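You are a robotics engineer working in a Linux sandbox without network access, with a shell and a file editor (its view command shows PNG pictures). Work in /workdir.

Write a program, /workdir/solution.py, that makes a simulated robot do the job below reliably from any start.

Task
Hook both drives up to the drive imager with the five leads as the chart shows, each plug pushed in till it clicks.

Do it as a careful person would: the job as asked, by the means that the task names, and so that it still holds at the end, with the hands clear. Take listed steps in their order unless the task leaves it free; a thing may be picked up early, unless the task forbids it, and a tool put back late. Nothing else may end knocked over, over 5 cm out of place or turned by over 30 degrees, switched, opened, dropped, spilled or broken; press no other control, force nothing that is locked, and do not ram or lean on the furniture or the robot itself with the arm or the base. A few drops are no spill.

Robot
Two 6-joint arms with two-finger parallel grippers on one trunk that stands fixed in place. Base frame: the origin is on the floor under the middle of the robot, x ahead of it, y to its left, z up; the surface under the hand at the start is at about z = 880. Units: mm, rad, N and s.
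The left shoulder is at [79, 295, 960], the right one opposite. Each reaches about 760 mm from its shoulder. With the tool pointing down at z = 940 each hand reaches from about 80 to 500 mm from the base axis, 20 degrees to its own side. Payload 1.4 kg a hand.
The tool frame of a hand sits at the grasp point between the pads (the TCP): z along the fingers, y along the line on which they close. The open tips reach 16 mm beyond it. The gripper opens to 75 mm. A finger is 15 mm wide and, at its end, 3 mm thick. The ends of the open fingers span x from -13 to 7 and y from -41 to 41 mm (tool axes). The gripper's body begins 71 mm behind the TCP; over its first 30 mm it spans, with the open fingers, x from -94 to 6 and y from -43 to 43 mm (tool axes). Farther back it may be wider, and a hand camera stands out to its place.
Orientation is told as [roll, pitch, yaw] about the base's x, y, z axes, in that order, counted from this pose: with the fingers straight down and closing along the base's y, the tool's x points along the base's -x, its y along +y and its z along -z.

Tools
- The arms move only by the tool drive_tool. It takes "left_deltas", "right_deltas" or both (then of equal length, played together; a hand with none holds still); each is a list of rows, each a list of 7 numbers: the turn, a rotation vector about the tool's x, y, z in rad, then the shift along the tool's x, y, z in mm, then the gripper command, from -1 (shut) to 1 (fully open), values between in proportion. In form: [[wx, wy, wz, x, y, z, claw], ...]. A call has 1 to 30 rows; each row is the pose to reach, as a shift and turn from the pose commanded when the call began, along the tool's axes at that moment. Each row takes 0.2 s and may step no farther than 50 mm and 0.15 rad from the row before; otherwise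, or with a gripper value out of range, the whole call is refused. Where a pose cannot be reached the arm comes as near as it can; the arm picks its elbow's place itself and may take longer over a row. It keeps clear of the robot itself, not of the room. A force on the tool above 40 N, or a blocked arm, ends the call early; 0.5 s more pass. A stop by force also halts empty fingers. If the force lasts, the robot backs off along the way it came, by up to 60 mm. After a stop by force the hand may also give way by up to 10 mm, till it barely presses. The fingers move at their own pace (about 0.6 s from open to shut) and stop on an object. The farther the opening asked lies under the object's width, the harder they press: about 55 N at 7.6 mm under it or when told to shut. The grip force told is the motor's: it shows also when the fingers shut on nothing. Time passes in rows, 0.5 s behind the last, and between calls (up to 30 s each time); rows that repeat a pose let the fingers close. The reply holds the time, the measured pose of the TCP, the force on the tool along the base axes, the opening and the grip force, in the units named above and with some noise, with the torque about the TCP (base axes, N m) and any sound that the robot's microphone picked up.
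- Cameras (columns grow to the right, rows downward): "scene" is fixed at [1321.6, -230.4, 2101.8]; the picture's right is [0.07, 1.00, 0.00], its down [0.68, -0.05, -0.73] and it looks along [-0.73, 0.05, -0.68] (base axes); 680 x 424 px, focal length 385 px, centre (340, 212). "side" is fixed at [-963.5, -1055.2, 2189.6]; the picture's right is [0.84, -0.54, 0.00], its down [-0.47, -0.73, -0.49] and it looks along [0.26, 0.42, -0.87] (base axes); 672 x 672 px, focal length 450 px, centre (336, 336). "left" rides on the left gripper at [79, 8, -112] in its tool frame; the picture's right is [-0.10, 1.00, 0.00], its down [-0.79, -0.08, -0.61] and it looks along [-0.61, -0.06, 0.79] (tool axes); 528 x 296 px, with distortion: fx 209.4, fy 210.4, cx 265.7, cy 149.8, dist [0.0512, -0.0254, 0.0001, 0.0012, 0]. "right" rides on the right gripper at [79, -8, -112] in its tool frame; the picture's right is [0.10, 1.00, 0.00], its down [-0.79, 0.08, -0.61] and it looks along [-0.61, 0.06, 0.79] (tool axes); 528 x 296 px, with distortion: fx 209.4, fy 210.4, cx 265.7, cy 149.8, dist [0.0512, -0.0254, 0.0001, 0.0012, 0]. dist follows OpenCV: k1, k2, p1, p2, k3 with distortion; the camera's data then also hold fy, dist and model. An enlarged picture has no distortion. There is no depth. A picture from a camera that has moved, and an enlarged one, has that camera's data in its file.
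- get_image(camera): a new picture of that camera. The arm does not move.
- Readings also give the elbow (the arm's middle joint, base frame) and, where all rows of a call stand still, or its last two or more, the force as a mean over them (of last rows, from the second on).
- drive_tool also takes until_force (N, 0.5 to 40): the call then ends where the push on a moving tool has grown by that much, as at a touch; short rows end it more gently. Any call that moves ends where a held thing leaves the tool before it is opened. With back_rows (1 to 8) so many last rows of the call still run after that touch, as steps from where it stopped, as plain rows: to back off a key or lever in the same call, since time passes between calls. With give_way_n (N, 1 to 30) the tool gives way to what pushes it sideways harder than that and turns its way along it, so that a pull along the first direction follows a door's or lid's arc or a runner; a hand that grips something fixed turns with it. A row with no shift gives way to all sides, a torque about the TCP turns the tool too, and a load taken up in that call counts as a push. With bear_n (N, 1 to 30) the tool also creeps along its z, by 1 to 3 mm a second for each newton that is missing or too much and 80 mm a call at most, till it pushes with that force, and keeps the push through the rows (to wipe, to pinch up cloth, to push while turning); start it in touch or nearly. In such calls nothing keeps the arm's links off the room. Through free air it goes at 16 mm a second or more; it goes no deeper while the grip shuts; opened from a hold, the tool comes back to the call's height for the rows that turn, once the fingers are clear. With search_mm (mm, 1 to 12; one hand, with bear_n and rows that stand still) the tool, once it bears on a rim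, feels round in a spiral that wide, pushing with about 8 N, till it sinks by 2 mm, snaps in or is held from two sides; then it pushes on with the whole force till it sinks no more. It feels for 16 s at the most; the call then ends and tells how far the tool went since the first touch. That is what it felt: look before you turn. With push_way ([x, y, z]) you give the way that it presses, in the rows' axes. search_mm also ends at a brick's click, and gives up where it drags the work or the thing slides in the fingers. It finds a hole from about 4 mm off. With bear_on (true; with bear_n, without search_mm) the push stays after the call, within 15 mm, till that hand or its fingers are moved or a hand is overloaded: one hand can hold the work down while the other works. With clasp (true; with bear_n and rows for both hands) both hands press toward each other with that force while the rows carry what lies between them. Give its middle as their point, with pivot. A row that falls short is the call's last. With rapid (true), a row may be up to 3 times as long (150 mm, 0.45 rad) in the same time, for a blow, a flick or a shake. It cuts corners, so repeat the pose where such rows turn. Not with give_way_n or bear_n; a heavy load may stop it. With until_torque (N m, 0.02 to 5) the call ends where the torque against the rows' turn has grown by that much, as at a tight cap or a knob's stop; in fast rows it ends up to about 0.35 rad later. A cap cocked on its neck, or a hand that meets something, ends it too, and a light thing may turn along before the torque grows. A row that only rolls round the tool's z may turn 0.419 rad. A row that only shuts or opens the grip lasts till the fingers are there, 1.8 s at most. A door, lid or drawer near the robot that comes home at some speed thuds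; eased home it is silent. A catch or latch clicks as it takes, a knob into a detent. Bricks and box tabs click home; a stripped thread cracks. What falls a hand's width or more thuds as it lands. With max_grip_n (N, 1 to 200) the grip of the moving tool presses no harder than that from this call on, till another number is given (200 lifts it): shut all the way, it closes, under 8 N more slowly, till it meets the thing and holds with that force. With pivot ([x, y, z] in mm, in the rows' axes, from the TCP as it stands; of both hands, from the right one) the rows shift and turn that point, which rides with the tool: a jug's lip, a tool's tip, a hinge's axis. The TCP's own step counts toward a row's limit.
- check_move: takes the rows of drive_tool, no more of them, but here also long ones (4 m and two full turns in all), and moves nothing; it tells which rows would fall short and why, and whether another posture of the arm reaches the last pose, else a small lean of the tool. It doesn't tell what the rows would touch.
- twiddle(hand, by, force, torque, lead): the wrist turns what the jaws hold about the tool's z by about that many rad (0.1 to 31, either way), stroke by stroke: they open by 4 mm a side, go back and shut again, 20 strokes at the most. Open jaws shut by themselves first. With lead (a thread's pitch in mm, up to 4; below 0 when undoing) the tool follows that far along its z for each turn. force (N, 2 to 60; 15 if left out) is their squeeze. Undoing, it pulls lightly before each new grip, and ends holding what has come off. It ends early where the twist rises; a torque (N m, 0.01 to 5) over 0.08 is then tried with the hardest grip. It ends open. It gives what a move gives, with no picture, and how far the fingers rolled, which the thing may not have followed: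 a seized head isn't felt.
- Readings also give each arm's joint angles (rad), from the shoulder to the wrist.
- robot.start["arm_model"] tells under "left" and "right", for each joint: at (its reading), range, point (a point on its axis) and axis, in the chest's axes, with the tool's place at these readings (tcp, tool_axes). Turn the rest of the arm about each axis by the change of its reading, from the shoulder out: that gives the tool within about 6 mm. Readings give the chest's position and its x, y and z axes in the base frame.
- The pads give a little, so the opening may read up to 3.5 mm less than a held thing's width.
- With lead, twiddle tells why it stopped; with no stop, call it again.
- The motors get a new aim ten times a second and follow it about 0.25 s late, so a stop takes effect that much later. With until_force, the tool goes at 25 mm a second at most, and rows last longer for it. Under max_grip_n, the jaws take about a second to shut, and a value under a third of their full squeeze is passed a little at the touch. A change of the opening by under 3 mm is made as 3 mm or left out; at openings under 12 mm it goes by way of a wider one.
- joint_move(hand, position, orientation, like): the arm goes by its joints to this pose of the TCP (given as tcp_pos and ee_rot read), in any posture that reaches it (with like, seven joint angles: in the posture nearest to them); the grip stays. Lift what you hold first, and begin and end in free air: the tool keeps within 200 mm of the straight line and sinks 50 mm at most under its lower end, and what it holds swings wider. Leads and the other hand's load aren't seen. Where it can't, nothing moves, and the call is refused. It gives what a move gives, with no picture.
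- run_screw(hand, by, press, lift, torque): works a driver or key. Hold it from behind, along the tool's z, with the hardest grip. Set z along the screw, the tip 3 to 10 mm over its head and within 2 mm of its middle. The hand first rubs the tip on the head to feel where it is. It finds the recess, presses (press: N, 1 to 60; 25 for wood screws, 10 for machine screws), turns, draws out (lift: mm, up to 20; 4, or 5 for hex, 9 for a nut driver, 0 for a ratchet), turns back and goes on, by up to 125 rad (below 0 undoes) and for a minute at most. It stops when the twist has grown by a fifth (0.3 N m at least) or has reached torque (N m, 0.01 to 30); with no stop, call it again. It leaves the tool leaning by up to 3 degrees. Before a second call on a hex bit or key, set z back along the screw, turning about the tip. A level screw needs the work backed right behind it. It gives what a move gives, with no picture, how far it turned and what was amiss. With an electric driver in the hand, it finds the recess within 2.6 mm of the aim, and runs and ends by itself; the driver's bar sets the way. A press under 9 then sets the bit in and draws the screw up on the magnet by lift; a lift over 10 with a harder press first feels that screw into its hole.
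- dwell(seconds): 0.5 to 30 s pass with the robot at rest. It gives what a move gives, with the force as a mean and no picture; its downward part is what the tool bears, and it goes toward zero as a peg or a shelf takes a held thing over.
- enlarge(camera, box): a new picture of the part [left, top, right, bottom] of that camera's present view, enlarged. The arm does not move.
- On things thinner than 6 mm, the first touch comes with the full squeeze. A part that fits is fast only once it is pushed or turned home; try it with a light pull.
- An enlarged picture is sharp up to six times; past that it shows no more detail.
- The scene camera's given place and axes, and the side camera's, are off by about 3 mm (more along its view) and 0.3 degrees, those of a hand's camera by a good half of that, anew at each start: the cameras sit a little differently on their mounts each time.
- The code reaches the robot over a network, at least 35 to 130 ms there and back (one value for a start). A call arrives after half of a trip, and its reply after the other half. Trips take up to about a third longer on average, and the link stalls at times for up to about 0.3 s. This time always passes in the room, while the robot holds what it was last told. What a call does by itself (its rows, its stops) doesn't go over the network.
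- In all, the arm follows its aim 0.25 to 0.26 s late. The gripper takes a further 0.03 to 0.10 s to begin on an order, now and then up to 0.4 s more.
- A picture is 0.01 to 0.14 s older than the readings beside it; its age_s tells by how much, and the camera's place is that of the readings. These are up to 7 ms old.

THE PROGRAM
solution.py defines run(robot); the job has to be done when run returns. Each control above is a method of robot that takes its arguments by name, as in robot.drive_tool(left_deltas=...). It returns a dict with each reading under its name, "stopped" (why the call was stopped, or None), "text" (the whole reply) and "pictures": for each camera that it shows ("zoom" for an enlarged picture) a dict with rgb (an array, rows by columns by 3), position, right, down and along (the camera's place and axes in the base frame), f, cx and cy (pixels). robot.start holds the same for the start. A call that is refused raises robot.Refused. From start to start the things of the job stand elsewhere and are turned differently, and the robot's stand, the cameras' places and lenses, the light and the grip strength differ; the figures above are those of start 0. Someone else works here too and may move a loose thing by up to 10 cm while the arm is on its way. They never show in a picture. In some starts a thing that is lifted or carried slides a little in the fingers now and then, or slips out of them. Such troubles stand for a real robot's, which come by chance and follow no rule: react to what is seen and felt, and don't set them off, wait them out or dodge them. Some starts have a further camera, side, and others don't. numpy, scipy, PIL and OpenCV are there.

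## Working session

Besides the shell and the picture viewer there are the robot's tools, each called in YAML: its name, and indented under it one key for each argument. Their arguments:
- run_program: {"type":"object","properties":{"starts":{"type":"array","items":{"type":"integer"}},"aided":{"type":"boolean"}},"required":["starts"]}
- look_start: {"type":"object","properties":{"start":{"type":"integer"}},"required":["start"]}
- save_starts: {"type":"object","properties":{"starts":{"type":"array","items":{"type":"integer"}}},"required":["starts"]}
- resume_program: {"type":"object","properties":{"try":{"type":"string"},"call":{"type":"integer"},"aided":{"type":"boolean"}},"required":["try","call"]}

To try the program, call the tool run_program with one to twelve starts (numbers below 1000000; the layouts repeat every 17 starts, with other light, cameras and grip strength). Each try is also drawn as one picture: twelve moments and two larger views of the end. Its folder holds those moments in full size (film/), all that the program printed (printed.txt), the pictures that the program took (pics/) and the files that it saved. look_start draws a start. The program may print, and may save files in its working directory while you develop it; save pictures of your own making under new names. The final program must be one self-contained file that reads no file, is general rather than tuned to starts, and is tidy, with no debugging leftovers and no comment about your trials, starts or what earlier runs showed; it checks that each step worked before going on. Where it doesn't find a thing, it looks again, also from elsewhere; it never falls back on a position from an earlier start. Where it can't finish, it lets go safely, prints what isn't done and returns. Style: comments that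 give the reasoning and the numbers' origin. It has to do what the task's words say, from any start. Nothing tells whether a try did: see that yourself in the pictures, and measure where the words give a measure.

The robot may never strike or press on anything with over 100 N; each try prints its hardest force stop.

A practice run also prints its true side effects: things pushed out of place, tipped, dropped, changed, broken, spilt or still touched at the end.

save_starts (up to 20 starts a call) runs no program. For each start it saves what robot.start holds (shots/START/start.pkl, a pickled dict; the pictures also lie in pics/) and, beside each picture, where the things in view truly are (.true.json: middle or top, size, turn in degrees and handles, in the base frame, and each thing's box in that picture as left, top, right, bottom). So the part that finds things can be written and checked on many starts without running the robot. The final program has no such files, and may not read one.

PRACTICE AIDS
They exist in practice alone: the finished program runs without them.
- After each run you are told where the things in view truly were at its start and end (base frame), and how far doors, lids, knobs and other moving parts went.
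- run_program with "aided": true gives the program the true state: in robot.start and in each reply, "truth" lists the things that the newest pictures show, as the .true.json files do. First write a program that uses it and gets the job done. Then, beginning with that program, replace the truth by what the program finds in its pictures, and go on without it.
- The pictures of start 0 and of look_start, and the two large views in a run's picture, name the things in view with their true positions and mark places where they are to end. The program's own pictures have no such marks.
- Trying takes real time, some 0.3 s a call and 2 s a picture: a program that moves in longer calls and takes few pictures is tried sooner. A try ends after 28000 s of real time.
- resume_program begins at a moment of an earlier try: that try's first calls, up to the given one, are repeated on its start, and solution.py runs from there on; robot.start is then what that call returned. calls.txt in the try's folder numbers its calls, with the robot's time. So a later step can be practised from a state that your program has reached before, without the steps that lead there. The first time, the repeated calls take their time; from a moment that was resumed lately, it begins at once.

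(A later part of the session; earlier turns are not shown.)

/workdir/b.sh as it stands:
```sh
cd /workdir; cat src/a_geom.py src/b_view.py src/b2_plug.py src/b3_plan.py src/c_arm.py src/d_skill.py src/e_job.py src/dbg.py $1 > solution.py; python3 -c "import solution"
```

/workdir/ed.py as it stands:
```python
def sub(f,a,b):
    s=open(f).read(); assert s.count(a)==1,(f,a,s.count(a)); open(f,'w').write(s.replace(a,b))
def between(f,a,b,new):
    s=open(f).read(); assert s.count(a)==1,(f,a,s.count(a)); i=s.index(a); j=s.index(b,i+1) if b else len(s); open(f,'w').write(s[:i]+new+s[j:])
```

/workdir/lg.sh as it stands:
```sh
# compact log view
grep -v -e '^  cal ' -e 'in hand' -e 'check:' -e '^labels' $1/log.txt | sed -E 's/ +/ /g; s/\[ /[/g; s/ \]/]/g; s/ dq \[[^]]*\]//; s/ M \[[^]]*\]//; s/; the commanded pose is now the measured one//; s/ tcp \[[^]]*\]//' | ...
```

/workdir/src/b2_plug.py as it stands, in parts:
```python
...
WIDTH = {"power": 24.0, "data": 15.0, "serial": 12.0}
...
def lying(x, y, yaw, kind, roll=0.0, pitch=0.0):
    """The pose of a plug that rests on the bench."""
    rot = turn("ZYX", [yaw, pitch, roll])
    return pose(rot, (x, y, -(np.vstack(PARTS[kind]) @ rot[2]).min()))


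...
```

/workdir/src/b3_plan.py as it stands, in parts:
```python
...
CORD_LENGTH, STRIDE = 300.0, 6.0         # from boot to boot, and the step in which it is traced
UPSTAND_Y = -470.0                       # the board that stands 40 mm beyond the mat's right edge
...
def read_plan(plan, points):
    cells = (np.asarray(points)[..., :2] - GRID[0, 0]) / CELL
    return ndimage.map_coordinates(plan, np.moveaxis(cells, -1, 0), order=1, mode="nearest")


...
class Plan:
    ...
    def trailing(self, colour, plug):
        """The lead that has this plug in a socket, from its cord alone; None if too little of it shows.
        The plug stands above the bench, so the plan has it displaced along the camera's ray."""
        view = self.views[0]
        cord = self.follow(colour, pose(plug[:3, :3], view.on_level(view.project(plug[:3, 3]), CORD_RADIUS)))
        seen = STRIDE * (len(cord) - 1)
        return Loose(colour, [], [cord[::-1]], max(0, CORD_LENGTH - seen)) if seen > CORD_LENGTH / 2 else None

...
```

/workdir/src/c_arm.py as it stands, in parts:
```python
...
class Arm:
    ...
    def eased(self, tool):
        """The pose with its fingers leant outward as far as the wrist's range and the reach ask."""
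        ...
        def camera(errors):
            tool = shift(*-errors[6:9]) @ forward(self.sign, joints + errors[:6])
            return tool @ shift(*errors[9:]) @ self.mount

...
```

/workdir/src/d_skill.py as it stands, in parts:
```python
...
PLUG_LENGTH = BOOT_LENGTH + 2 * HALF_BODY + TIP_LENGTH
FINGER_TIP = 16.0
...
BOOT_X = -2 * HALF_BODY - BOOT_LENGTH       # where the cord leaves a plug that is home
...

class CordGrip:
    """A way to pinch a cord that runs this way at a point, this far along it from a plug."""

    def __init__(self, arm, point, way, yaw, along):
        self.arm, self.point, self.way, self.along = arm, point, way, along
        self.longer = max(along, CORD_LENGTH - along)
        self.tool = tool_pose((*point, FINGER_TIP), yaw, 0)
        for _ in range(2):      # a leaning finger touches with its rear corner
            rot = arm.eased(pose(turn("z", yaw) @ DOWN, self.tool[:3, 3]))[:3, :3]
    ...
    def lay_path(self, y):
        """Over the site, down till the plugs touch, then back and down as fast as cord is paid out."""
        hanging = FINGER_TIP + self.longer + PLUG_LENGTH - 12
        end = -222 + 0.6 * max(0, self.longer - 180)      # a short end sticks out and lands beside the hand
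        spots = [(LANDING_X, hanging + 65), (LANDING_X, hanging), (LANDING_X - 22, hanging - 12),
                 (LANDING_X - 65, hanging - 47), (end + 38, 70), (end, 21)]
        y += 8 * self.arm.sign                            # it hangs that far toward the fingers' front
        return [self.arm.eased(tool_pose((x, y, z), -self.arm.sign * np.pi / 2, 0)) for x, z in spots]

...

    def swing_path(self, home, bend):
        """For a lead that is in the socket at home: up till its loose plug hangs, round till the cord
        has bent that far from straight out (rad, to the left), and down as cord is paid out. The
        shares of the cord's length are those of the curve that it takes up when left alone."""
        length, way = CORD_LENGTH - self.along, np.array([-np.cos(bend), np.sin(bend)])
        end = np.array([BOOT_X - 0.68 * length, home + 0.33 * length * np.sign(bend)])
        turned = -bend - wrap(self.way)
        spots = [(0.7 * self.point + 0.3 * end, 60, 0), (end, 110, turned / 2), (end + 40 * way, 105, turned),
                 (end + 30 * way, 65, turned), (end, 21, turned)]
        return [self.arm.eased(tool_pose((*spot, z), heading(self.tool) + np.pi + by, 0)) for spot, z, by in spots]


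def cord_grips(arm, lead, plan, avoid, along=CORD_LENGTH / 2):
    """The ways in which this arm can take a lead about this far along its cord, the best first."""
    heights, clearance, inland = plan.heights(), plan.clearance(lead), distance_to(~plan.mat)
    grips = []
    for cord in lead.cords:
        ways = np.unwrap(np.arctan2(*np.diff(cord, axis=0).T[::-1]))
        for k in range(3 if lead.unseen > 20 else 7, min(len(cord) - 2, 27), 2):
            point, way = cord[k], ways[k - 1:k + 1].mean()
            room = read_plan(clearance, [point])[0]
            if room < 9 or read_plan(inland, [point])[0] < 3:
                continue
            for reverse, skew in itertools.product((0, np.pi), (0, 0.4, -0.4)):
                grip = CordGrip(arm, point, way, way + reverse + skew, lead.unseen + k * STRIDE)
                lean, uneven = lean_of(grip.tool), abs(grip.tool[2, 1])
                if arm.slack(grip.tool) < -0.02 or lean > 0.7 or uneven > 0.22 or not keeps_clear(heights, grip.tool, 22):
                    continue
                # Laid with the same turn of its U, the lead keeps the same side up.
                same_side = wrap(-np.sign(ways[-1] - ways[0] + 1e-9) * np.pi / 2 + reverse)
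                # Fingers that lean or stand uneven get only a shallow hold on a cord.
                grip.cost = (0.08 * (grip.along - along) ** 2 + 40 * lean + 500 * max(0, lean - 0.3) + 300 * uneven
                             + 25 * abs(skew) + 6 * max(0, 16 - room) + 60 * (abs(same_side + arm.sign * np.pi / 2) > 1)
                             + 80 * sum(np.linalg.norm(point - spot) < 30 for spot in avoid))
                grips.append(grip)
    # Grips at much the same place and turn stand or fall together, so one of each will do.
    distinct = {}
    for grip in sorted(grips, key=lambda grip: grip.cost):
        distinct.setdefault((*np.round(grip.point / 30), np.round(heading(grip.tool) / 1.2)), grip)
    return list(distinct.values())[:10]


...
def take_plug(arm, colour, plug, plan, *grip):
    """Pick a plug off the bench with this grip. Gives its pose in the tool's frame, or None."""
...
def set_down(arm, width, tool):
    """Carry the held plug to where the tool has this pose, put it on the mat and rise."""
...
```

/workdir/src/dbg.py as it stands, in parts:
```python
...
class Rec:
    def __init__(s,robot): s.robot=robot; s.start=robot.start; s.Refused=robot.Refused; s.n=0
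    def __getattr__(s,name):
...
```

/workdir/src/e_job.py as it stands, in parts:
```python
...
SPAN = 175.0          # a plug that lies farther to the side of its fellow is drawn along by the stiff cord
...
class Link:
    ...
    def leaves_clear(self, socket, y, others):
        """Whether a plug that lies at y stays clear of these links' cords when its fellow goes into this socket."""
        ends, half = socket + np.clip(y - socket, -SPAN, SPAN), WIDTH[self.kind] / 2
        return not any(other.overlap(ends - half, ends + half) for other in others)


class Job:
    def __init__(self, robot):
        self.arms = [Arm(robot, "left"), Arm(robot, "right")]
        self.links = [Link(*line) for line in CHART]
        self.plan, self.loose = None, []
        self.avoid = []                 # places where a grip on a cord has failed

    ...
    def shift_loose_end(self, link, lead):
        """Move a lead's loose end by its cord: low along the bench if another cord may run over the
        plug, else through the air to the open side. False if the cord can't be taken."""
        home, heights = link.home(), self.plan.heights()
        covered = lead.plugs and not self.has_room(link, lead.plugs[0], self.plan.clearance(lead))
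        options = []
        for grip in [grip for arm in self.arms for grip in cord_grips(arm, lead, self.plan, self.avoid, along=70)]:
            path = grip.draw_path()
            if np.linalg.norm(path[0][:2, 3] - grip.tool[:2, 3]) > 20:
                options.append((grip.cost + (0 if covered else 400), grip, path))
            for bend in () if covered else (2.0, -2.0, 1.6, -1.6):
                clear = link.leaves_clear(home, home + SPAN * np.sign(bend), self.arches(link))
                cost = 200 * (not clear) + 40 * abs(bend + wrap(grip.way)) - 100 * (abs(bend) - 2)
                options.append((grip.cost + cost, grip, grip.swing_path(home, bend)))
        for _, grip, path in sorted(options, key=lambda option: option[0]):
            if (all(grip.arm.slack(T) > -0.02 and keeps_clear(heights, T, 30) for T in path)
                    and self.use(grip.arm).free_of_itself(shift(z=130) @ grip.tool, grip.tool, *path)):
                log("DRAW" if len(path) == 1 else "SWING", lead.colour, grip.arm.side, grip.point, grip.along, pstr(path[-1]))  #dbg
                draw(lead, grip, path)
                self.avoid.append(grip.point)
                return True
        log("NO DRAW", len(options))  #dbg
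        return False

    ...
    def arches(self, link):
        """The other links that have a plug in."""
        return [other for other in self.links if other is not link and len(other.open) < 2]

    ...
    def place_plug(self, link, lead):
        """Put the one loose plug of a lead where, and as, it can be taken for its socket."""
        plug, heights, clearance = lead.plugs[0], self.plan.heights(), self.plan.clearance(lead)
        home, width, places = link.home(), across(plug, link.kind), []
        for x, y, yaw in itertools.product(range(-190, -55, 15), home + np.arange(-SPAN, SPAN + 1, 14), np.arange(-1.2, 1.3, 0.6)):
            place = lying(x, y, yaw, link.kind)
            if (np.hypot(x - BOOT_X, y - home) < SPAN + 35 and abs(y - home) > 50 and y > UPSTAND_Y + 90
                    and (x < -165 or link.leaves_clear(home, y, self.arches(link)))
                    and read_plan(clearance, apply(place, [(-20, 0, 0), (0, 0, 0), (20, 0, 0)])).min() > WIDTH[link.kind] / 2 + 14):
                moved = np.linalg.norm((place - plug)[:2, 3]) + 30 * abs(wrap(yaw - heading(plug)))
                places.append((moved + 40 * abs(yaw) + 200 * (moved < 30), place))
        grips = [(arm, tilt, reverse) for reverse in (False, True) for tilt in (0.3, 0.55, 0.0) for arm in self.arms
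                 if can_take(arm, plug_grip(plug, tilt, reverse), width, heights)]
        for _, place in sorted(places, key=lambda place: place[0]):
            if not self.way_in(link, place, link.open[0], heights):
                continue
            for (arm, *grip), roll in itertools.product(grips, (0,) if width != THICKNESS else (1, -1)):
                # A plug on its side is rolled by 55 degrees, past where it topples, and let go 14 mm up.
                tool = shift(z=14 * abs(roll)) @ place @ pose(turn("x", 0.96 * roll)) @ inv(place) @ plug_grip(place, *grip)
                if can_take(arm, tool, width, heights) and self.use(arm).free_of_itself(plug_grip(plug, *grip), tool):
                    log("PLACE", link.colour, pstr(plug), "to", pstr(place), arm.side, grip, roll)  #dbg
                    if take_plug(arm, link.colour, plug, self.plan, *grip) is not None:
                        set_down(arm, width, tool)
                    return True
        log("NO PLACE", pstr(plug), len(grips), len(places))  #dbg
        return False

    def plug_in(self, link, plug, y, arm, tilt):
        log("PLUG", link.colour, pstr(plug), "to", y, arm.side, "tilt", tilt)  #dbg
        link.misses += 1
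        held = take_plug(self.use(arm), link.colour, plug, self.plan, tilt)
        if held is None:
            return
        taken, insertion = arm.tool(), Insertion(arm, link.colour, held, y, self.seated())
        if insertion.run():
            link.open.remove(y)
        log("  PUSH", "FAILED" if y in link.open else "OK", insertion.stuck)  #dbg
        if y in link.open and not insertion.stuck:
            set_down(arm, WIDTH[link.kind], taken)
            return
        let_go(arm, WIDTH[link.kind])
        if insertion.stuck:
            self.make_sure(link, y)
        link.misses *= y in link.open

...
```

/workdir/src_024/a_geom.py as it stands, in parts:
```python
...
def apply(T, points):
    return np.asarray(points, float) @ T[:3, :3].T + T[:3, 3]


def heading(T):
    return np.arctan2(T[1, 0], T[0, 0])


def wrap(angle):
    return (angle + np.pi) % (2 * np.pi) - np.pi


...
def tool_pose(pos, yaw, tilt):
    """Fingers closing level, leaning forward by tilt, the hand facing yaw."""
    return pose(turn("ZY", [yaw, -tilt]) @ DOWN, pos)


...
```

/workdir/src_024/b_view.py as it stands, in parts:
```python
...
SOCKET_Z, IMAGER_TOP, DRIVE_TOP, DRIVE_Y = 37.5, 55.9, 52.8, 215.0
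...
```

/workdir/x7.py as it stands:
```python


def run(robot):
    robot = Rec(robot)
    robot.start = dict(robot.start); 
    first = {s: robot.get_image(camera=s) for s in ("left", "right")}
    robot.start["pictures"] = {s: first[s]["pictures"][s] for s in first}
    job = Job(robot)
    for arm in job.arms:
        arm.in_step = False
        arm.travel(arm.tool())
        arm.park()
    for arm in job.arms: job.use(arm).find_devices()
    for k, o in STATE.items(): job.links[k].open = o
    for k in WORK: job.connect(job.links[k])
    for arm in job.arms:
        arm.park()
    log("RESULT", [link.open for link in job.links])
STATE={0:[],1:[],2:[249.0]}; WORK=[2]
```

View /workdir/v/m.png

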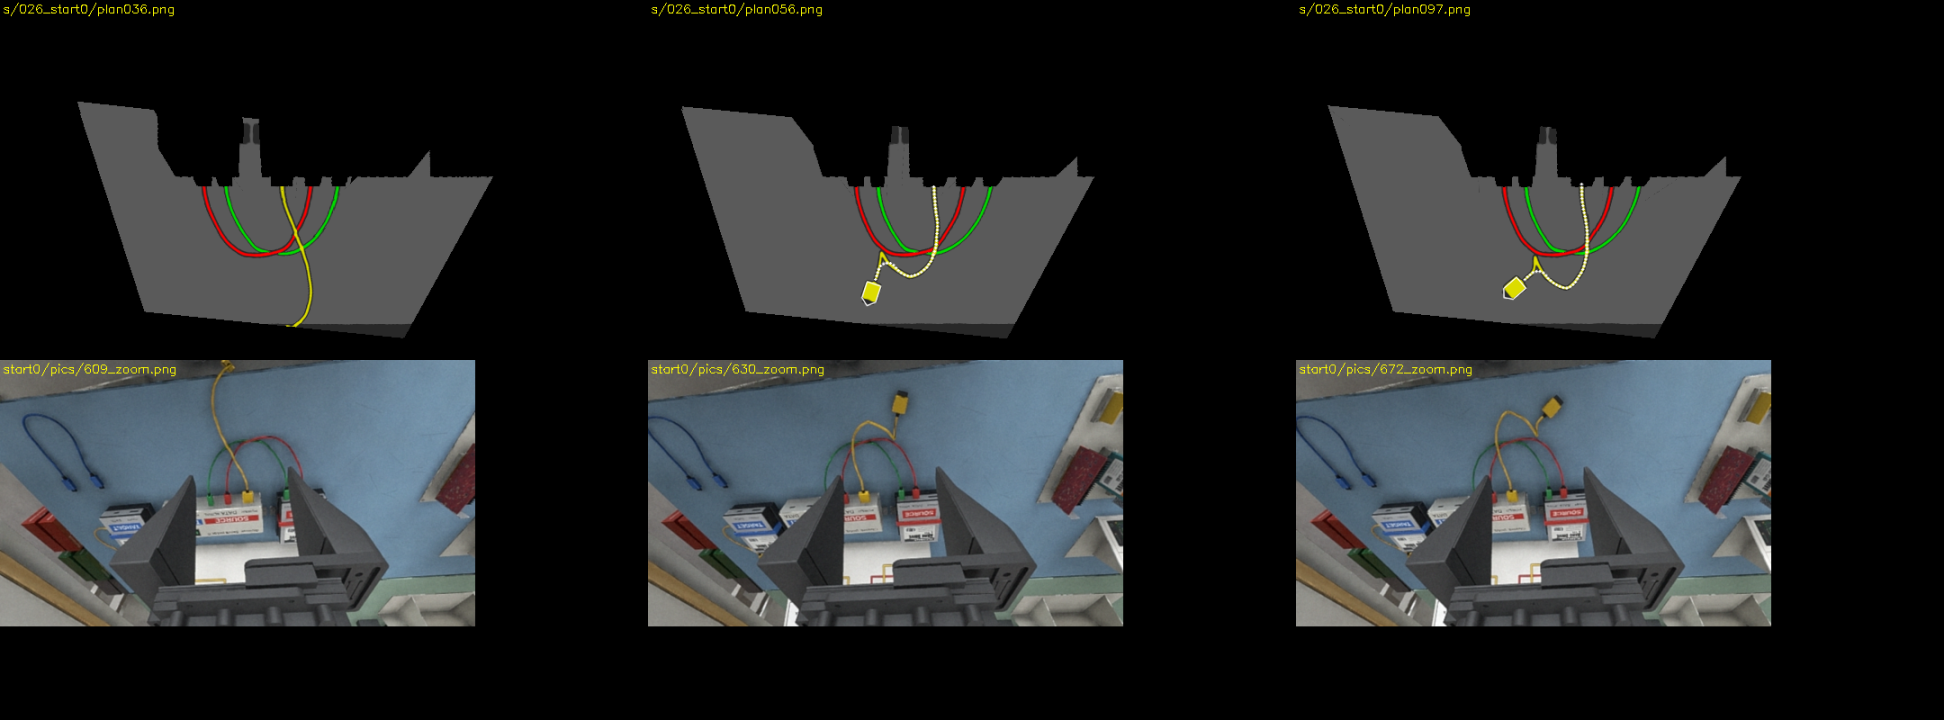

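```bash
cd /workdir; python3 - <<'EOF'
from ed import *
f='src/d_skill.py'
between(f,'    def swing_path(','def cord_grips','''    def swing_path(self, home, bend):
        """For a lead that is in the socket at home: up till its loose plug hangs, round till the cord
        has bent that far from straight out (rad, to the left), then down and back as cord is paid
        out. Places are in lengths of the cord between socket and hand, which is never drawn taut."""
        length, hanging = CORD_LENGTH - self.along, hanging_height(self.along)
        turned, side = -bend - wrap(self.way), np.sign(bend)
        x, y = (self.point - (BOOT_X, home)) / length * (1, side)
        path = []
        for x, y, z, share in ((x, y, 50, 0), (x, y, hanging + 25, 0), (-0.6, 0.2, hanging + 25, 0.5),
                               (-0.44, 0.54, hanging + 25, 1), (-0.44, 0.54, hanging, 1), (-0.51, 0.45, hanging - 12, 1),
                               (-0.62, 0.3, hanging / 2 + 15, 1), (-0.73, 0.15, 21, 1)):
            most = np.sqrt(max(0.87**2 - ((z - SOCKET_Z) / length) ** 2, 0.1))
            x, y = length * min(1, most / np.hypot(x, y)) * np.array([x, y * side])
            path.append(self.arm.eased(tool_pose((BOOT_X + x, home + y, z), heading(self.tool) + np.pi + share * turned, 0)))
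        return path


''')
sub(f,'''class CordGrip:''','''def hanging_height(length):
    """The tool's height when a plug on this much cord just touches the bench; the bend takes up 12 mm."""
    return FINGER_TIP + length + PLUG_LENGTH - 12


class CordGrip:''')
sub(f,'hanging = FINGER_TIP + self.longer + PLUG_LENGTH - 12','hanging = hanging_height(self.longer)')
f='src/b3_plan.py'
sub(f,'seen = STRIDE * (len(cord) - 1)','seen = STRIDE * (len(cord) - 1) * (1 - SOCKET_Z / view.camera[2, 3])')
sub(f,'The plug stands above the bench, so the plan has it displaced along the camera\'s ray.','It stands above the bench, so the plan has it displaced and enlarged.')
f='src/e_job.py'
sub(f,'''(2.0, -2.0, 1.6, -1.6)''','''(2.2, -2.2, 1.8, -1.8)''')
sub(f,'''- 100 * (abs(bend) - 2)''','''+ 100 * (2.2 - abs(bend))''')
sub(f,'along=70)','along=60)')
between(f,'        for x, y, yaw in itertools.product(range(-190','        grips = [(arm, tilt, reverse)','''        for x, aside, yaw, side in itertools.product(range(-190, -55, 20), range(60, 200, 18), (0.1, 0.5, 0.9, 1.3), (1, -1)):
            place = lying(x, home + side * aside, side * yaw, link.kind)
            if (np.hypot(x - BOOT_X, aside) < SPAN + 35 and place[1, 3] > UPSTAND_Y + 90
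                    and (x < -165 or link.leaves_clear(home, place[1, 3], self.arches(link)))
                    and read_plan(clearance, apply(place, [(-20, 0, 0), (0, 0, 0), (20, 0, 0)])).min() > WIDTH[link.kind] / 2 + 14):
                # It stays best where its cord would leave it: 105 mm out, a span aside, turned outward.
                strain = 0.5 * abs(x + 105) + abs(aside - SPAN) + 60 * abs(yaw - 0.9)
                tried = sum(np.linalg.norm(place[:2, 3] - spot) < 25 for spot in self.avoid)
                places.append((strain + 0.3 * np.linalg.norm((place - plug)[:2, 3]) + 60 * tried, place))
''')
sub(f,'''                    if take_plug(arm, link.colour, plug, self.plan, *grip) is not None:
                        set_down(arm, width, tool)
''','''                    link.misses += 1
                    if take_plug(arm, link.colour, plug, self.plan, *grip) is not None:
                        set_down(arm, width, tool)
                        self.avoid.append(place[:2, 3])
''')
sub(f,'# places where a grip on a cord has failed','# places where a grip on a cord, or putting a plug down, has been tried')
EOF
sh b.sh x7.py
```

```text
(no output)
```

resume_program:
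  try: "024_start0"
  call: 522

```text
start 0: the program ran to its end; ended at 979 s after 89 calls; force stops 0; side effects: none; picture: runs/027_start0/film.png
truly, at the start (base frame, mm): red data lead middle [343.0, -98.0, 743.0]; red data plug middle [401.0, -21.0, 745.0], turned -54.0 degrees; red data plug middle [434.0, -66.0, 745.0], turned -54.0 degrees; yellow power lead middle [353.0, 335.0, 743.0]; yellow power plug middle [445.0, 365.0, 745.0], turned -89.0 degrees; yellow power plug middle [446.0, 309.0, 745.0], turned -89.0 degrees; green serial lead middle [287.0, 84.0, 743.0]; green serial plug middle [383.0, 95.0, 745.0], turned -100.0 degrees; green serial plug middle [373.0, 40.0, 745.0], turned -100.0 degrees; yellow power lead middle [618.0, -260.0, 743.0]; yellow power plug middle [686.0, -191.0, 745.0], turned -61.0 degrees; yellow power plug middle [713.0, -240.0, 745.0], turned -61.0 degrees; blue data lead middle [309.0, 179.0, 743.0]; blue data plug middle [401.0, 209.0, 745.0], turned -89.0 degrees; blue data plug middle [402.0, 153.0, 745.0], turned -89.0 degrees; laser printer cord middle [584.0, -566.0, 937.0]
truly, at the end (base frame, mm): red data lead middle [382.0, 193.0, 758.0]; red data plug middle [466.0, 275.0, 776.0], turned -89.0 degrees; red data plug middle [465.0, 109.0, 775.0], turned -94.0 degrees; yellow power lead middle [383.0, 238.0, 758.0]; yellow power plug middle [466.0, 314.0, 776.0], turned -89.0 degrees; yellow power plug middle [466.0, 155.0, 776.0], turned -91.0 degrees; green serial lead middle [384.0, 155.0, 758.0]; green serial plug middle [466.0, 242.0, 776.0], turned -89.0 degrees; green serial plug middle [466.0, 69.0, 776.0], turned -92.0 degrees; yellow power lead middle [618.0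, -260.0, 743.0]; yellow power plug middle [686.0, -191.0, 745.0], turned -61.0 degrees; yellow power plug middle [713.0, -240.0, 745.0], turned -61.0 degrees; blue data lead middle [313.0, -223.0, 743.0]; blue data plug middle [407.0, -257.0, 745.0], turned -92.0 degrees; laser printer plug middle [630.0, -483.0, 1000.0], turned 0.0 degrees
```

```bash
cd /workdir; sh lg.sh runs/027_start0 150 | grep -v -e short -e ' down ' | head -50
```

```text
RESYNC [0. -0.1 0.]
RESYNC [0. -0. -0.5]
19 seen 
31 seen blue (-72,-324,-1) (-73,-255,4) [300, 168]
36 seen 
SWING yellow left [-250.97 65.92] 69.94087946724585 [-203.9 124.5 21.] ypr [53.9 0. 180.]
 cord offset -4.5 0.89748484
44 shut left [-254.4 62.9 17.3] [-57.5 -0.4 0.2] cmd-read [-1.5 1.2 -6.5] F [0.5 -0.1 6.4] w 2.0 55.3 
54 seen yellow (-162,205,78) [300]
PLUG yellow [-162.7 205.5 4.6] ypr [78.8 2.7 2.6] to 249.0 left tilt 0.5
 hover [-164.4 206.3 8.8] ypr [76.5 11.2 -0.1] 0.9134615384615384
61 shut left [-168. 201.1 19.7] [76.8 -17.6 -0.2] cmd-read [-0. 0.2 -1.1] F [0.3 0. 1.3] w 23.0 54.9 
 tip [-13.2 -1. 4.7] ypr [1.1 -0.9 0.1] miss [-1.81 -1.52] aim [0. 0.7]
 tip [0.4 -0.6 2.] ypr [-0. 0.1 -0.3] miss [-0.67 1.89] aim [0. 0.7]
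 tip [-11.6 1.1 2.6] ypr [-0.2 -0.5 -0.1] miss [0.17 -3.02] aim [0.47 -0.62]
 tip [1.3 1.8 -0.5] ypr [0.6 0.3 0.2] miss [1.88 -0.22] aim [0.47 -0.62]
 tip [-11.5 -0. 2.7] ypr [-0.4 -0.6 -0.2] miss [-0.95 -2.8] aim [-0.85 -0.47]
 tip [1.4 -0.5 -0.4] ypr [-1.1 -0.1 -0.1] miss [-0.43 -0.07] aim [-0.85 -0.47]
 push 18 None 4.7 [-2.9 0. -3.2]
STOP stopped in row 6 (left hand): the arm was blocked
 push 26 None 3.5 [0.1 -0.6 -3.7]
STOP stopped in row 5 (left hand): the arm was blocked
 push 32 snap 7.5 [0.7 0.7 -3.8]
 PUSH OK False
RESYNC [-0.21 -0.99 -3.85]
RESULT [[], [], [], [-45, -185.0], [-92, -229.0]]
```

```bash
cd /workdir; python3 - <<'EOF'
from ed import *
sub('src/dbg.py',"def __init__(s,robot): s.robot=robot;","def __init__(s,robot): pickle.dump(robot.start,open('start.pkl','wb')); s.robot=robot;")
EOF
sh b.sh; cp solution.py sol_028.py
```

```text
(no output)
```

run_program:
  starts: [17,18,19,22,23,24,26,27,28,30,31,33]

```text
start 17: the program ran to its end; ended at 580 s after 421 calls; force stops 0; side effects: none; picture: runs/028_start17/film.png
truly, at the start (base frame, mm): red data lead middle [343.0, -98.0, 743.0]; red data plug middle [401.0, -21.0, 745.0], turned -54.0 degrees; red data plug middle [434.0, -66.0, 745.0], turned -54.0 degrees; yellow power lead middle [353.0, 335.0, 743.0]; yellow power plug middle [445.0, 365.0, 745.0], turned -89.0 degrees; yellow power plug middle [446.0, 309.0, 745.0], turned -89.0 degrees; green serial lead middle [287.0, 84.0, 743.0]; green serial plug middle [383.0, 95.0, 745.0], turned -100.0 degrees; green serial plug middle [373.0, 40.0, 745.0], turned -100.0 degrees; yellow power lead middle [618.0, -260.0, 743.0]; yellow power plug middle [686.0, -191.0, 745.0], turned -61.0 degrees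; yellow power plug middle [713.0, -240.0, 745.0], turned -61.0 degrees; blue data lead middle [309.0, 179.0, 743.0]; blue data plug middle [401.0, 209.0, 745.0], turned -89.0 degrees; blue data plug middle [402.0, 153.0, 745.0], turned -89.0 degrees; laser printer cord middle [584.0, -566.0, 937.0]
truly, at the end (base frame, mm): red data lead middle [382.0, 192.0, 760.0]; red data plug middle [466.0, 275.0, 776.0], turned -90.0 degrees; red data plug middle [466.0, 108.0, 776.0], turned -91.0 degrees; yellow power lead middle [380.0, 235.0, 761.0]; yellow power plug middle [466.0, 314.0, 776.0], turned -90.0 degrees; yellow power plug middle [466.0, 155.0, 776.0], turned -91.0 degrees; green serial lead middle [384.0, 155.0, 759.0]; green serial plug middle [466.0, 242.0, 776.0], turned -90.0 degrees; green serial plug middle [466.0, 68.0, 776.0], turned -90.0 degrees; yellow power lead middle [379.0, -51.0, 758.0]; yellow power plug middle [465.0, 20.0, 776.0], turned -90.0 degrees; yellow power plug middle [466.0, -120.0, 776.0], turned -90.0 degrees; blue data lead middle [378.0, -94.0, 760.0]; blue data plug middle [466.0, -27.0, 776.0], turned -90.0 degrees; blue data plug middle [466.0, -164.0, 776.0], turned -91.0 degrees

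start 18: the program ran to its end; ended at 649 s after 459 calls; force stops 0; side effects: none; picture: runs/028_start18/film.png
truly, at the start (base frame, mm): red data lead middle [283.0, -25.0, 743.0]; red data plug middle [379.0, -31.0, 745.0], turned -110.0 degrees; red data plug middle [359.0, -84.0, 745.0], turned -110.0 degrees; yellow power lead middle [358.0, 404.0, 743.0]; yellow power plug middle [449.0, 370.0, 745.0], turned -127.0 degrees; yellow power plug middle [415.0, 325.0, 745.0], turned -127.0 degrees; green serial lead middle [287.0, 68.0, 743.0]; green serial plug middle [379.0, 98.0, 745.0], turned -88.0 degrees; green serial plug middle [380.0, 42.0, 745.0], turned -88.0 degrees; yellow power lead middle [463.0, -304.0, 743.0]; yellow power plug middle [556.0, -278.0, 745.0], turned -91.0 degrees; yellow power plug middle [555.0, -334.0, 745.0], turned -91.0 degrees; blue data lead middle [286.0, 173.0, 743.0]; blue data plug middle [379.0, 197.0, 745.0], turned -92.0 degrees; blue data plug middle [377.0, 141.0, 745.0], turned -92.0 degrees
truly, at the end (base frame, mm): red data lead middle [382.0, 191.0, 758.0]; red data plug middle [466.0, 275.0, 776.0], turned -90.0 degrees; red data plug middle [466.0, 108.0, 776.0], turned -90.0 degrees; yellow power lead middle [382.0, 234.0, 758.0]; yellow power plug middle [466.0, 314.0, 776.0], turned -90.0 degrees; yellow power plug middle [466.0, 155.0, 776.0], turned -91.0 degrees; green serial lead middle [384.0, 155.0, 757.0]; green serial plug middle [466.0, 242.0, 776.0], turned -90.0 degrees; green serial plug middle [466.0, 68.0, 775.0], turned -91.0 degrees; yellow power lead middle [379.0, -50.0, 757.0]; yellow power plug middle [466.0, 20.0, 775.0], turned -90.0 degrees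; yellow power plug middle [465.0, -120.0, 775.0], turned -91.0 degrees; blue data lead middle [378.0, -95.0, 760.0]; blue data plug middle [466.0, -27.0, 775.0], turned -90.0 degrees; blue data plug middle [466.0, -164.0, 775.0], turned -91.0 degrees

start 19: the program ran to its end; ended at 860 s after 603 calls; force stops 2, the hardest at 40 N; side effects: none; picture: runs/028_start19/film.png
truly, at the start (base frame, mm): red data lead middle [400.0, -205.0, 743.0]; red data plug middle [495.0, -220.0, 745.0], turned -116.0 degrees; red data plug middle [471.0, -271.0, 745.0], turned -116.0 degrees; yellow power lead middle [520.0, 244.0, 743.0]; yellow power plug middle [601.0, 297.0, 745.0], turned -74.0 degrees; yellow power plug middle [616.0, 243.0, 745.0], turned -74.0 degrees; green serial lead middle [378.0, -95.0, 743.0]; green serial plug middle [460.0, -44.0, 745.0], turned -75.0 degrees; green serial plug middle [474.0, -99.0, 745.0], turned -75.0 degrees; yellow power lead middle [559.0, -458.0, 743.0]; yellow power plug middle [654.0, -437.0, 745.0], turned -94.0 degrees; yellow power plug middle [650.0, -493.0, 745.0], turned -94.0 degrees; blue data lead middle [358.0, 52.0, 743.0]; blue data plug middle [445.0, 94.0, 745.0], turned -81.0 degrees; blue data plug middle [454.0, 39.0, 745.0], turned -81.0 degrees; plug-in power module middle [370.0, 473.0, 763.0], turned -90.0 degrees
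truly, at the end (base frame, mm): red data lead middle [432.0, 41.0, 759.0]; red data plug middle [516.0, 125.0, 776.0], turned -90.0 degrees; red data plug middle [516.0, -42.0, 776.0], turned -91.0 degrees; yellow power lead middle [430.0, 84.0, 763.0]; yellow power plug middle [516.0, 164.0, 776.0], turned -90.0 degrees; yellow power plug middle [516.0, 5.0, 776.0], turned -90.0 degrees; green serial lead middle [434.0, 5.0, 758.0]; green serial plug middle [516.0, 92.0, 776.0], turned -90.0 degrees; green serial plug middle [516.0, -82.0, 776.0], turned -90.0 degrees; yellow power lead middle [429.0, -201.0, 759.0]; yellow power plug middle [516.0, -130.0, 776.0], turned -90.0 degrees; yellow power plug middle [515.0, -270.0, 777.0], turned -90.0 degrees; blue data lead middle [428.0, -245.0, 760.0]; blue data plug middle [516.0, -177.0, 776.0], turned -89.0 degrees; blue data plug middle [516.0, -314.0, 776.0], turned -90.0 degrees; plug-in power module middle [370.0, 473.0, 763.0], turned -90.0 degrees

start 22: the program ran to its end; ended at 698 s after 493 calls; force stops 0; side effects: none; picture: runs/028_start22/film.png
truly, at the start (base frame, mm): red data lead middle [304.0, -79.0, 743.0]; red data plug middle [400.0, -95.0, 745.0], turned -115.0 degrees; red data plug middle [375.0, -141.0, 745.0], turned -115.0 degrees; yellow power lead middle [401.0, 318.0, 743.0]; yellow power plug middle [475.0, 380.0, 745.0], turned -67.0 degrees; yellow power plug middle [497.0, 329.0, 745.0], turned -67.0 degrees; green serial lead middle [312.0, -8.0, 768.0]; green serial plug middle [392.0, 18.0, 746.0], turned -42.0 degrees; green serial plug middle [404.0, -30.0, 749.0], turned -15.0 degrees; yellow power lead middle [630.0, -330.0, 743.0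]; yellow power plug middle [674.0, -238.0, 745.0], turned -70.0 degrees; yellow power plug middle [693.0, -291.0, 745.0], turned -70.0 degrees; blue data lead middle [336.0, 96.0, 743.0]; blue data plug middle [432.0, 105.0, 745.0], turned -101.0 degrees; blue data plug middle [421.0, 50.0, 745.0], turned -101.0 degrees
truly, at the end (base frame, mm): red data lead middle [383.0, 91.0, 758.0]; red data plug middle [466.0, 175.0, 776.0], turned -90.0 degrees; red data plug middle [466.0, 8.0, 776.0], turned -91.0 degrees; yellow power lead middle [381.0, 135.0, 760.0]; yellow power plug middle [466.0, 214.0, 776.0], turned -90.0 degrees; yellow power plug middle [466.0, 55.0, 776.0], turned -91.0 degrees; green serial lead middle [384.0, 54.0, 760.0]; green serial plug middle [466.0, -32.0, 775.0], turned 90.0 degrees; green serial plug middle [466.0, 142.0, 776.0], turned 90.0 degrees; yellow power lead middle [388.0, -174.0, 759.0]; yellow power plug middle [465.0, -80.0, 775.0], turned -89.0 degrees; yellow power plug middle [466.0, -220.0, 776.0], turned -90.0 degrees; blue data lead middle [378.0, -195.0, 762.0]; blue data plug middle [466.0, -128.0, 776.0], turned -89.0 degrees; blue data plug middle [465.0, -264.0, 777.0], turned -91.0 degrees; plug-in power module middle [320.0, 523.0, 763.0], turned -90.0 degrees

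start 23: the program ran to its end; ended at 643 s after 436 calls; force stops 1, the hardest at 40 N; side effects: none; picture: runs/028_start23/film.png
truly, at the start (base frame, mm): red data lead middle [331.0, -267.0, 743.0]; red data plug middle [403.0, -203.0, 745.0], turned -65.0 degrees; red data plug middle [427.0, -254.0, 745.0], turned -65.0 degrees; yellow power lead middle [420.0, 253.0, 743.0]; yellow power plug middle [483.0, 327.0, 745.0], turned -57.0 degrees; yellow power plug middle [513.0, 280.0, 745.0], turned -57.0 degrees; green serial lead middle [332.0, -66.0, 743.0]; green serial plug middle [428.0, -74.0, 745.0], turned -112.0 degrees; green serial plug middle [407.0, -126.0, 745.0], turned -112.0 degrees; yellow power lead middle [424.0, -422.0, 743.0]; yellow power plug middle [521.0, -416.0, 745.0], turned -103.0 degrees; yellow power plug middle [508.0, -470.0, 745.0], turned -103.0 degrees; blue data lead middle [337.0, 50.0, 743.0]; blue data plug middle [433.0, 40.0, 745.0], turned -113.0 degrees; blue data plug middle [412.0, -12.0, 745.0], turned -113.0 degrees; plug-in power module middle [320.0, 473.0, 763.0], turned -90.0 degrees
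truly, at the end (base frame, mm): red data lead middle [383.0, 40.0, 758.0]; red data plug middle [466.0, 124.0, 776.0], turned -88.0 degrees; red data plug middle [466.0, -42.0, 776.0], turned -90.0 degrees; yellow power lead middle [381.0, 84.0, 759.0]; yellow power plug middle [466.0, 164.0, 776.0], turned -90.0 degrees; yellow power plug middle [466.0, 5.0, 776.0], turned -90.0 degrees; green serial lead middle [384.0, 5.0, 757.0]; green serial plug middle [466.0, 92.0, 776.0], turned -90.0 degrees; green serial plug middle [466.0, -82.0, 776.0], turned -90.0 degrees; yellow power lead middle [379.0, -200.0, 758.0]; yellow power plug middle [466.0, -130.0, 776.0], turned -89.0 degrees; yellow power plug middle [466.0, -270.0, 775.0], turned -90.0 degrees; blue data lead middle [378.0, -246.0, 758.0]; blue data plug middle [465.0, -178.0, 775.0], turned -87.0 degrees; blue data plug middle [466.0, -314.0, 775.0], turned -90.0 degrees; plug-in power module middle [320.0, 473.0, 763.0], turned -90.0 degrees

start 24: the program ran to its end; ended at 700 s after 513 calls; force stops 0; side effects: none; picture: runs/028_start24/film.png
truly, at the start (base frame, mm): red data lead middle [341.0, -49.0, 743.0]; red data plug middle [436.0, -64.0, 745.0], turned -116.0 degrees; red data plug middle [411.0, -115.0, 745.0], turned -116.0 degrees; yellow power lead middle [478.0, 474.0, 743.0]; yellow power plug middle [570.0, 445.0, 745.0], turned -124.0 degrees; yellow power plug middle [539.0, 399.0, 745.0], turned -124.0 degrees; green serial lead middle [316.0, 59.0, 743.0]; green serial plug middle [411.0, 41.0, 745.0], turned -118.0 degrees; green serial plug middle [385.0, -9.0, 745.0], turned -118.0 degrees; yellow power lead middle [598.0, -301.0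, 743.0]; yellow power plug middle [694.0, -275.0, 745.0], turned -99.0 degrees; yellow power plug middle [685.0, -330.0, 745.0], turned -99.0 degrees; blue data lead middle [341.0, 158.0, 743.0]; blue data plug middle [437.0, 146.0, 745.0], turned -114.0 degrees; blue data plug middle [414.0, 94.0, 745.0], turned -114.0 degrees
truly, at the end (base frame, mm): red data lead middle [383.0, 141.0, 758.0]; red data plug middle [466.0, 225.0, 776.0], turned -89.0 degrees; red data plug middle [466.0, 58.0, 776.0], turned -91.0 degrees; yellow power lead middle [381.0, 183.0, 758.0]; yellow power plug middle [466.0, 264.0, 776.0], turned -89.0 degrees; yellow power plug middle [465.0, 105.0, 776.0], turned -91.0 degrees; green serial lead middle [384.0, 104.0, 757.0]; green serial plug middle [466.0, 192.0, 776.0], turned -89.0 degrees; green serial plug middle [466.0, 18.0, 776.0], turned -90.0 degrees; yellow power lead middle [380.0, -108.0, 759.0]; yellow power plug middle [466.0, -30.0, 776.0], turned -90.0 degrees; yellow power plug middle [466.0, -170.0, 776.0], turned -90.0 degrees; blue data lead middle [378.0, -145.0, 761.0]; blue data plug middle [466.0, -77.0, 776.0], turned -90.0 degrees; blue data plug middle [466.0, -214.0, 776.0], turned -90.0 degrees; plug-in power module middle [320.0, 573.0, 763.0], turned -90.0 degrees

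start 26: the program ran to its end; ended at 786 s after 521 calls; force stops 0; side effects: none; picture: runs/028_start26/film.png
truly, at the start (base frame, mm): red data lead middle [260.0, -65.0, 743.0]; red data plug middle [355.0, -46.0, 745.0], turned -96.0 degrees; red data plug middle [350.0, -101.0, 745.0], turned -95.0 degrees; yellow power lead middle [386.0, 374.0, 743.0]; yellow power plug middle [470.0, 421.0, 745.0], turned -78.0 degrees; yellow power plug middle [482.0, 367.0, 745.0], turned -78.0 degrees; green serial lead middle [341.0, 2.0, 743.0]; green serial plug middle [430.0, 31.0, 745.0], turned -84.0 degrees; green serial plug middle [436.0, -24.0, 745.0], turned -84.0 degrees; yellow power lead middle [409.0, -343.0, 743.0]; yellow power plug middle [501.0, -313.0, 745.0], turned -89.0 degrees; yellow power plug middle [502.0, -369.0, 745.0], turned -89.0 degrees; blue data lead middle [322.0, 135.0, 743.0]; blue data plug middle [418.0, 139.0, 745.0], turned -104.0 degrees; blue data plug middle [405.0, 85.0, 745.0], turned -104.0 degrees
truly, at the end (base frame, mm): red data lead middle [381.0, 142.0, 766.0]; red data plug middle [466.0, 58.0, 776.0], turned 89.0 degrees; red data plug middle [466.0, 225.0, 776.0], turned 90.0 degrees; yellow power lead middle [380.0, 184.0, 764.0]; yellow power plug middle [466.0, 264.0, 776.0], turned -89.0 degrees; yellow power plug middle [466.0, 105.0, 776.0], turned -90.0 degrees; green serial lead middle [383.0, 108.0, 760.0]; green serial plug middle [466.0, 192.0, 776.0], turned -90.0 degrees; green serial plug middle [466.0, 18.0, 776.0], turned -90.0 degrees; yellow power lead middle [379.0, -100.0, 758.0]; yellow power plug middle [466.0, -30.0, 776.0], turned -90.0 degrees;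 yellow power plug middle [466.0, -170.0, 776.0], turned -90.0 degrees; blue data lead middle [378.0, -148.0, 760.0]; blue data plug middle [466.0, -77.0, 776.0], turned -90.0 degrees; blue data plug middle [466.0, -214.0, 776.0], turned -90.0 degrees; plug-in power module middle [320.0, 573.0, 763.0], turned -90.0 degrees

start 27: the program ran to its end; ended at 839 s after 557 calls; force stops 0; side effects: none; picture: runs/028_start27/film.png
truly, at the start (base frame, mm): red data lead middle [313.0, -162.0, 743.0]; red data plug middle [401.0, -122.0, 745.0], turned -82.0 degrees; red data plug middle [409.0, -177.0, 745.0], turned -82.0 degrees; yellow power lead middle [457.0, 339.0, 743.0]; yellow power plug middle [552.0, 354.0, 745.0], turned -98.0 degrees; yellow power plug middle [545.0, 299.0, 745.0], turned -98.0 degrees; green serial lead middle [344.0, -50.0, 743.0]; green serial plug middle [433.0, -14.0, 745.0], turned -84.0 degrees; green serial plug middle [438.0, -69.0, 745.0], turned -84.0 degrees; yellow power lead middle [650.0, -325.0, 743.0]; yellow power plug middle [747.0, -295.0, 745.0], turned -118.0 degrees; yellow power plug middle [721.0, -345.0, 745.0], turned -118.0 degrees; blue data lead middle [381.0, 152.0, 743.0]; blue data plug middle [478.0, 147.0, 745.0], turned -110.0 degrees; blue data plug middle [459.0, 94.0, 745.0], turned -110.0 degrees; plug-in power module middle [370.0, 523.0, 763.0], turned -90.0 degrees
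truly, at the end (base frame, mm): red data lead middle [432.0, 91.0, 760.0]; red data plug middle [516.0, 175.0, 776.0], turned -89.0 degrees; red data plug middle [516.0, 8.0, 776.0], turned -90.0 degrees; yellow power lead middle [432.0, 134.0, 759.0]; yellow power plug middle [516.0, 214.0, 776.0], turned -90.0 degrees; yellow power plug middle [516.0, 55.0, 776.0], turned -90.0 degrees; green serial lead middle [433.0, 55.0, 759.0]; green serial plug middle [516.0, 142.0, 776.0], turned -90.0 degrees; green serial plug middle [515.0, -32.0, 776.0], turned -90.0 degrees; yellow power lead middle [440.0, -126.0, 760.0]; yellow power plug middle [516.0, -220.0, 775.0], turned 90.0 degrees; yellow power plug middle [516.0, -80.0, 776.0], turned 90.0 degrees; blue data lead middle [443.0, -195.0, 768.0]; blue data plug middle [516.0, -264.0, 776.0], turned -90.0 degrees; blue data plug middle [516.0, -127.0, 776.0], turned -89.0 degrees; plug-in power module middle [370.0, 523.0, 763.0], turned -90.0 degrees

start 28: the program ran to its end; ended at 626 s after 435 calls; force stops 0; side effects: none; picture: runs/028_start28/film.png
truly, at the start (base frame, mm): red data lead middle [347.0, -116.0, 743.0]; red data plug middle [426.0, -62.0, 745.0], turned -73.0 degrees; red data plug middle [443.0, -116.0, 745.0], turned -73.0 degrees; yellow power lead middle [452.0, 338.0, 743.0]; yellow power plug middle [525.0, 402.0, 745.0], turned -65.0 degrees; yellow power plug middle [548.0, 351.0, 745.0], turned -65.0 degrees; green serial lead middle [324.0, 62.0, 743.0]; green serial plug middle [416.0, 35.0, 745.0], turned -124.0 degrees; green serial plug middle [385.0, -12.0, 745.0], turned -123.0 degrees; yellow power lead middle [488.0, -351.0, 743.0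]; yellow power plug middle [569.0, -297.0, 745.0], turned -73.0 degrees; yellow power plug middle [585.0, -351.0, 745.0], turned -73.0 degrees; blue data lead middle [293.0, 80.0, 744.0]; blue data plug middle [358.0, 151.0, 745.0], turned -58.0 degrees; blue data plug middle [387.0, 104.0, 746.0], turned -60.0 degrees; laser printer cord middle [584.0, -616.0, 937.0]
truly, at the end (base frame, mm): red data lead middle [382.0, 141.0, 759.0]; red data plug middle [466.0, 225.0, 776.0], turned -89.0 degrees; red data plug middle [466.0, 58.0, 776.0], turned -90.0 degrees; yellow power lead middle [380.0, 184.0, 759.0]; yellow power plug middle [465.0, 264.0, 775.0], turned -90.0 degrees; yellow power plug middle [466.0, 105.0, 776.0], turned -90.0 degrees; green serial lead middle [383.0, 105.0, 758.0]; green serial plug middle [466.0, 192.0, 776.0], turned -90.0 degrees; green serial plug middle [465.0, 18.0, 776.0], turned -91.0 degrees; yellow power lead middle [378.0, -100.0, 763.0]; yellow power plug middle [466.0, -30.0, 776.0], turned -90.0 degrees; yellow power plug middle [465.0, -170.0, 776.0], turned -91.0 degrees; blue data lead middle [377.0, -145.0, 764.0]; blue data plug middle [466.0, -77.0, 776.0], turned -89.0 degrees; blue data plug middle [466.0, -214.0, 776.0], turned -90.0 degrees; plug-in power module middle [320.0, 574.0, 763.0], turned -90.0 degrees

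start 30: the program ran to its end; ended at 767 s after 538 calls; force stops 0; side effects: none; picture: runs/028_start30/film.png
truly, at the start (base frame, mm): red data lead middle [316.0, -176.0, 743.0]; red data plug middle [409.0, -153.0, 745.0], turned -93.0 degrees; red data plug middle [406.0, -209.0, 745.0], turned -93.0 degrees; yellow power lead middle [631.0, 270.0, 743.0]; yellow power plug middle [713.0, 238.0, 745.0], turned -113.0 degrees; yellow power plug middle [691.0, 187.0, 745.0], turned -113.0 degrees; green serial lead middle [297.0, -45.0, 743.0]; green serial plug middle [393.0, -33.0, 745.0], turned -99.0 degrees; green serial plug middle [383.0, -88.0, 745.0], turned -100.0 degrees; yellow power lead middle [411.0, -402.0, 743.0]; yellow power plug middle [496.0, -357.0, 745.0], turned -79.0 degrees; yellow power plug middle [507.0, -412.0, 745.0], turned -79.0 degrees; blue data lead middle [338.0, 34.0, 743.0]; blue data plug middle [431.0, 60.0, 745.0], turned -90.0 degrees; blue data plug middle [430.0, 4.0, 745.0], turned -91.0 degrees; plug-in power module middle [320.0, 523.0, 763.0], turned -90.0 degrees
truly, at the end (base frame, mm): red data lead middle [382.0, 91.0, 761.0]; red data plug middle [466.0, 175.0, 776.0], turned -89.0 degrees; red data plug middle [466.0, 8.0, 776.0], turned -91.0 degrees; yellow power lead middle [382.0, 146.0, 762.0]; yellow power plug middle [466.0, 214.0, 776.0], turned -90.0 degrees; yellow power plug middle [466.0, 55.0, 776.0], turned -90.0 degrees; green serial lead middle [383.0, 54.0, 759.0]; green serial plug middle [466.0, 142.0, 776.0], turned -90.0 degrees; green serial plug middle [466.0, -32.0, 775.0], turned -90.0 degrees; yellow power lead middle [379.0, -151.0, 760.0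]; yellow power plug middle [466.0, -80.0, 776.0], turned -90.0 degrees; yellow power plug middle [466.0, -220.0, 776.0], turned -90.0 degrees; blue data lead middle [378.0, -194.0, 764.0]; blue data plug middle [466.0, -127.0, 776.0], turned -90.0 degrees; blue data plug middle [466.0, -264.0, 776.0], turned -90.0 degrees; plug-in power module middle [320.0, 523.0, 763.0], turned -90.0 degrees

start 31: the program ran to its end; ended at 604 s after 435 calls; force stops 0; side effects: none; picture: runs/028_start31/film.png
truly, at the start (base frame, mm): red data lead middle [303.0, -152.0, 743.0]; red data plug middle [394.0, -120.0, 745.0], turned -87.0 degrees; red data plug middle [396.0, -176.0, 745.0], turned -87.0 degrees; yellow power lead middle [534.0, 341.0, 743.0]; yellow power plug middle [621.0, 383.0, 745.0], turned -81.0 degrees; yellow power plug middle [630.0, 328.0, 745.0], turned -81.0 degrees; green serial lead middle [347.0, -21.0, 743.0]; green serial plug middle [440.0, 3.0, 745.0], turned -92.0 degrees; green serial plug middle [438.0, -53.0, 745.0], turned -92.0 degrees; yellow power lead middle [484.0, -412.0, 743.0]; yellow power plug middle [577.0, -387.0, 745.0], turned -92.0 degrees; yellow power plug middle [575.0, -443.0, 745.0], turned -92.0 degrees; blue data lead middle [348.0, 123.0, 743.0]; blue data plug middle [439.0, 153.0, 745.0], turned -88.0 degrees; blue data plug middle [441.0, 97.0, 745.0], turned -88.0 degrees; plug-in power module middle [320.0, 523.0, 763.0], turned -90.0 degrees
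truly, at the end (base frame, mm): red data lead middle [382.0, 91.0, 758.0]; red data plug middle [466.0, 175.0, 776.0], turned -89.0 degrees; red data plug middle [466.0, 8.0, 776.0], turned -91.0 degrees; yellow power lead middle [382.0, 134.0, 759.0]; yellow power plug middle [466.0, 214.0, 776.0], turned -90.0 degrees; yellow power plug middle [466.0, 55.0, 776.0], turned -90.0 degrees; green serial lead middle [384.0, 54.0, 758.0]; green serial plug middle [466.0, 142.0, 776.0], turned -89.0 degrees; green serial plug middle [466.0, -32.0, 776.0], turned -90.0 degrees; yellow power lead middle [379.0, -151.0, 759.0]; yellow power plug middle [466.0, -80.0, 776.0], turned -90.0 degrees; yellow power plug middle [466.0, -220.0, 776.0], turned -90.0 degrees; blue data lead middle [378.0, -195.0, 761.0]; blue data plug middle [466.0, -128.0, 776.0], turned -89.0 degrees; blue data plug middle [466.0, -264.0, 776.0], turned -90.0 degrees; plug-in power module middle [320.0, 523.0, 763.0], turned -90.0 degrees

start 33: the program ran to its end; ended at 727 s after 530 calls; force stops 0; side effects: none; picture: runs/028_start33/film.png
truly, at the start (base frame, mm): red data lead middle [252.0, -16.0, 743.0]; red data plug middle [346.0, 6.0, 745.0], turned -94.0 degrees; red data plug middle [343.0, -50.0, 745.0], turned -94.0 degrees; yellow power lead middle [352.0, 465.0, 743.0]; yellow power plug middle [449.0, 471.0, 745.0], turned -104.0 degrees; yellow power plug middle [436.0, 416.0, 745.0], turned -104.0 degrees; green serial lead middle [339.0, 67.0, 743.0]; green serial plug middle [435.0, 93.0, 745.0], turned -95.0 degrees; green serial plug middle [431.0, 38.0, 745.0], turned -95.0 degrees; yellow power lead middle [392.0, -338.0, 743.0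]; yellow power plug middle [457.0, -267.0, 745.0], turned -59.0 degrees; yellow power plug middle [486.0, -315.0, 745.0], turned -59.0 degrees; blue data lead middle [236.0, 94.0, 742.0]; blue data plug middle [327.0, 122.0, 745.0], turned -90.0 degrees; blue data plug middle [329.0, 66.0, 746.0], turned -91.0 degrees
truly, at the end (base frame, mm): red data lead middle [381.0, 191.0, 762.0]; red data plug middle [466.0, 275.0, 776.0], turned -89.0 degrees; red data plug middle [465.0, 109.0, 775.0], turned -92.0 degrees; yellow power lead middle [380.0, 234.0, 762.0]; yellow power plug middle [466.0, 314.0, 775.0], turned -90.0 degrees; yellow power plug middle [466.0, 155.0, 776.0], turned -90.0 degrees; green serial lead middle [382.0, 153.0, 760.0]; green serial plug middle [466.0, 242.0, 775.0], turned -90.0 degrees; green serial plug middle [465.0, 68.0, 776.0], turned -91.0 degrees; yellow power lead middle [378.0, -53.0, 766.0]; yellow power plug middle [466.0, -120.0, 776.0], turned 90.0 degrees; yellow power plug middle [466.0, 20.0, 776.0], turned 90.0 degrees; blue data lead middle [378.0, -96.0, 767.0]; blue data plug middle [466.0, -164.0, 776.0], turned 90.0 degrees; blue data plug middle [466.0, -27.0, 776.0], turned 90.0 degrees; laser printer cord middle [584.0, -566.0, 937.0]
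```

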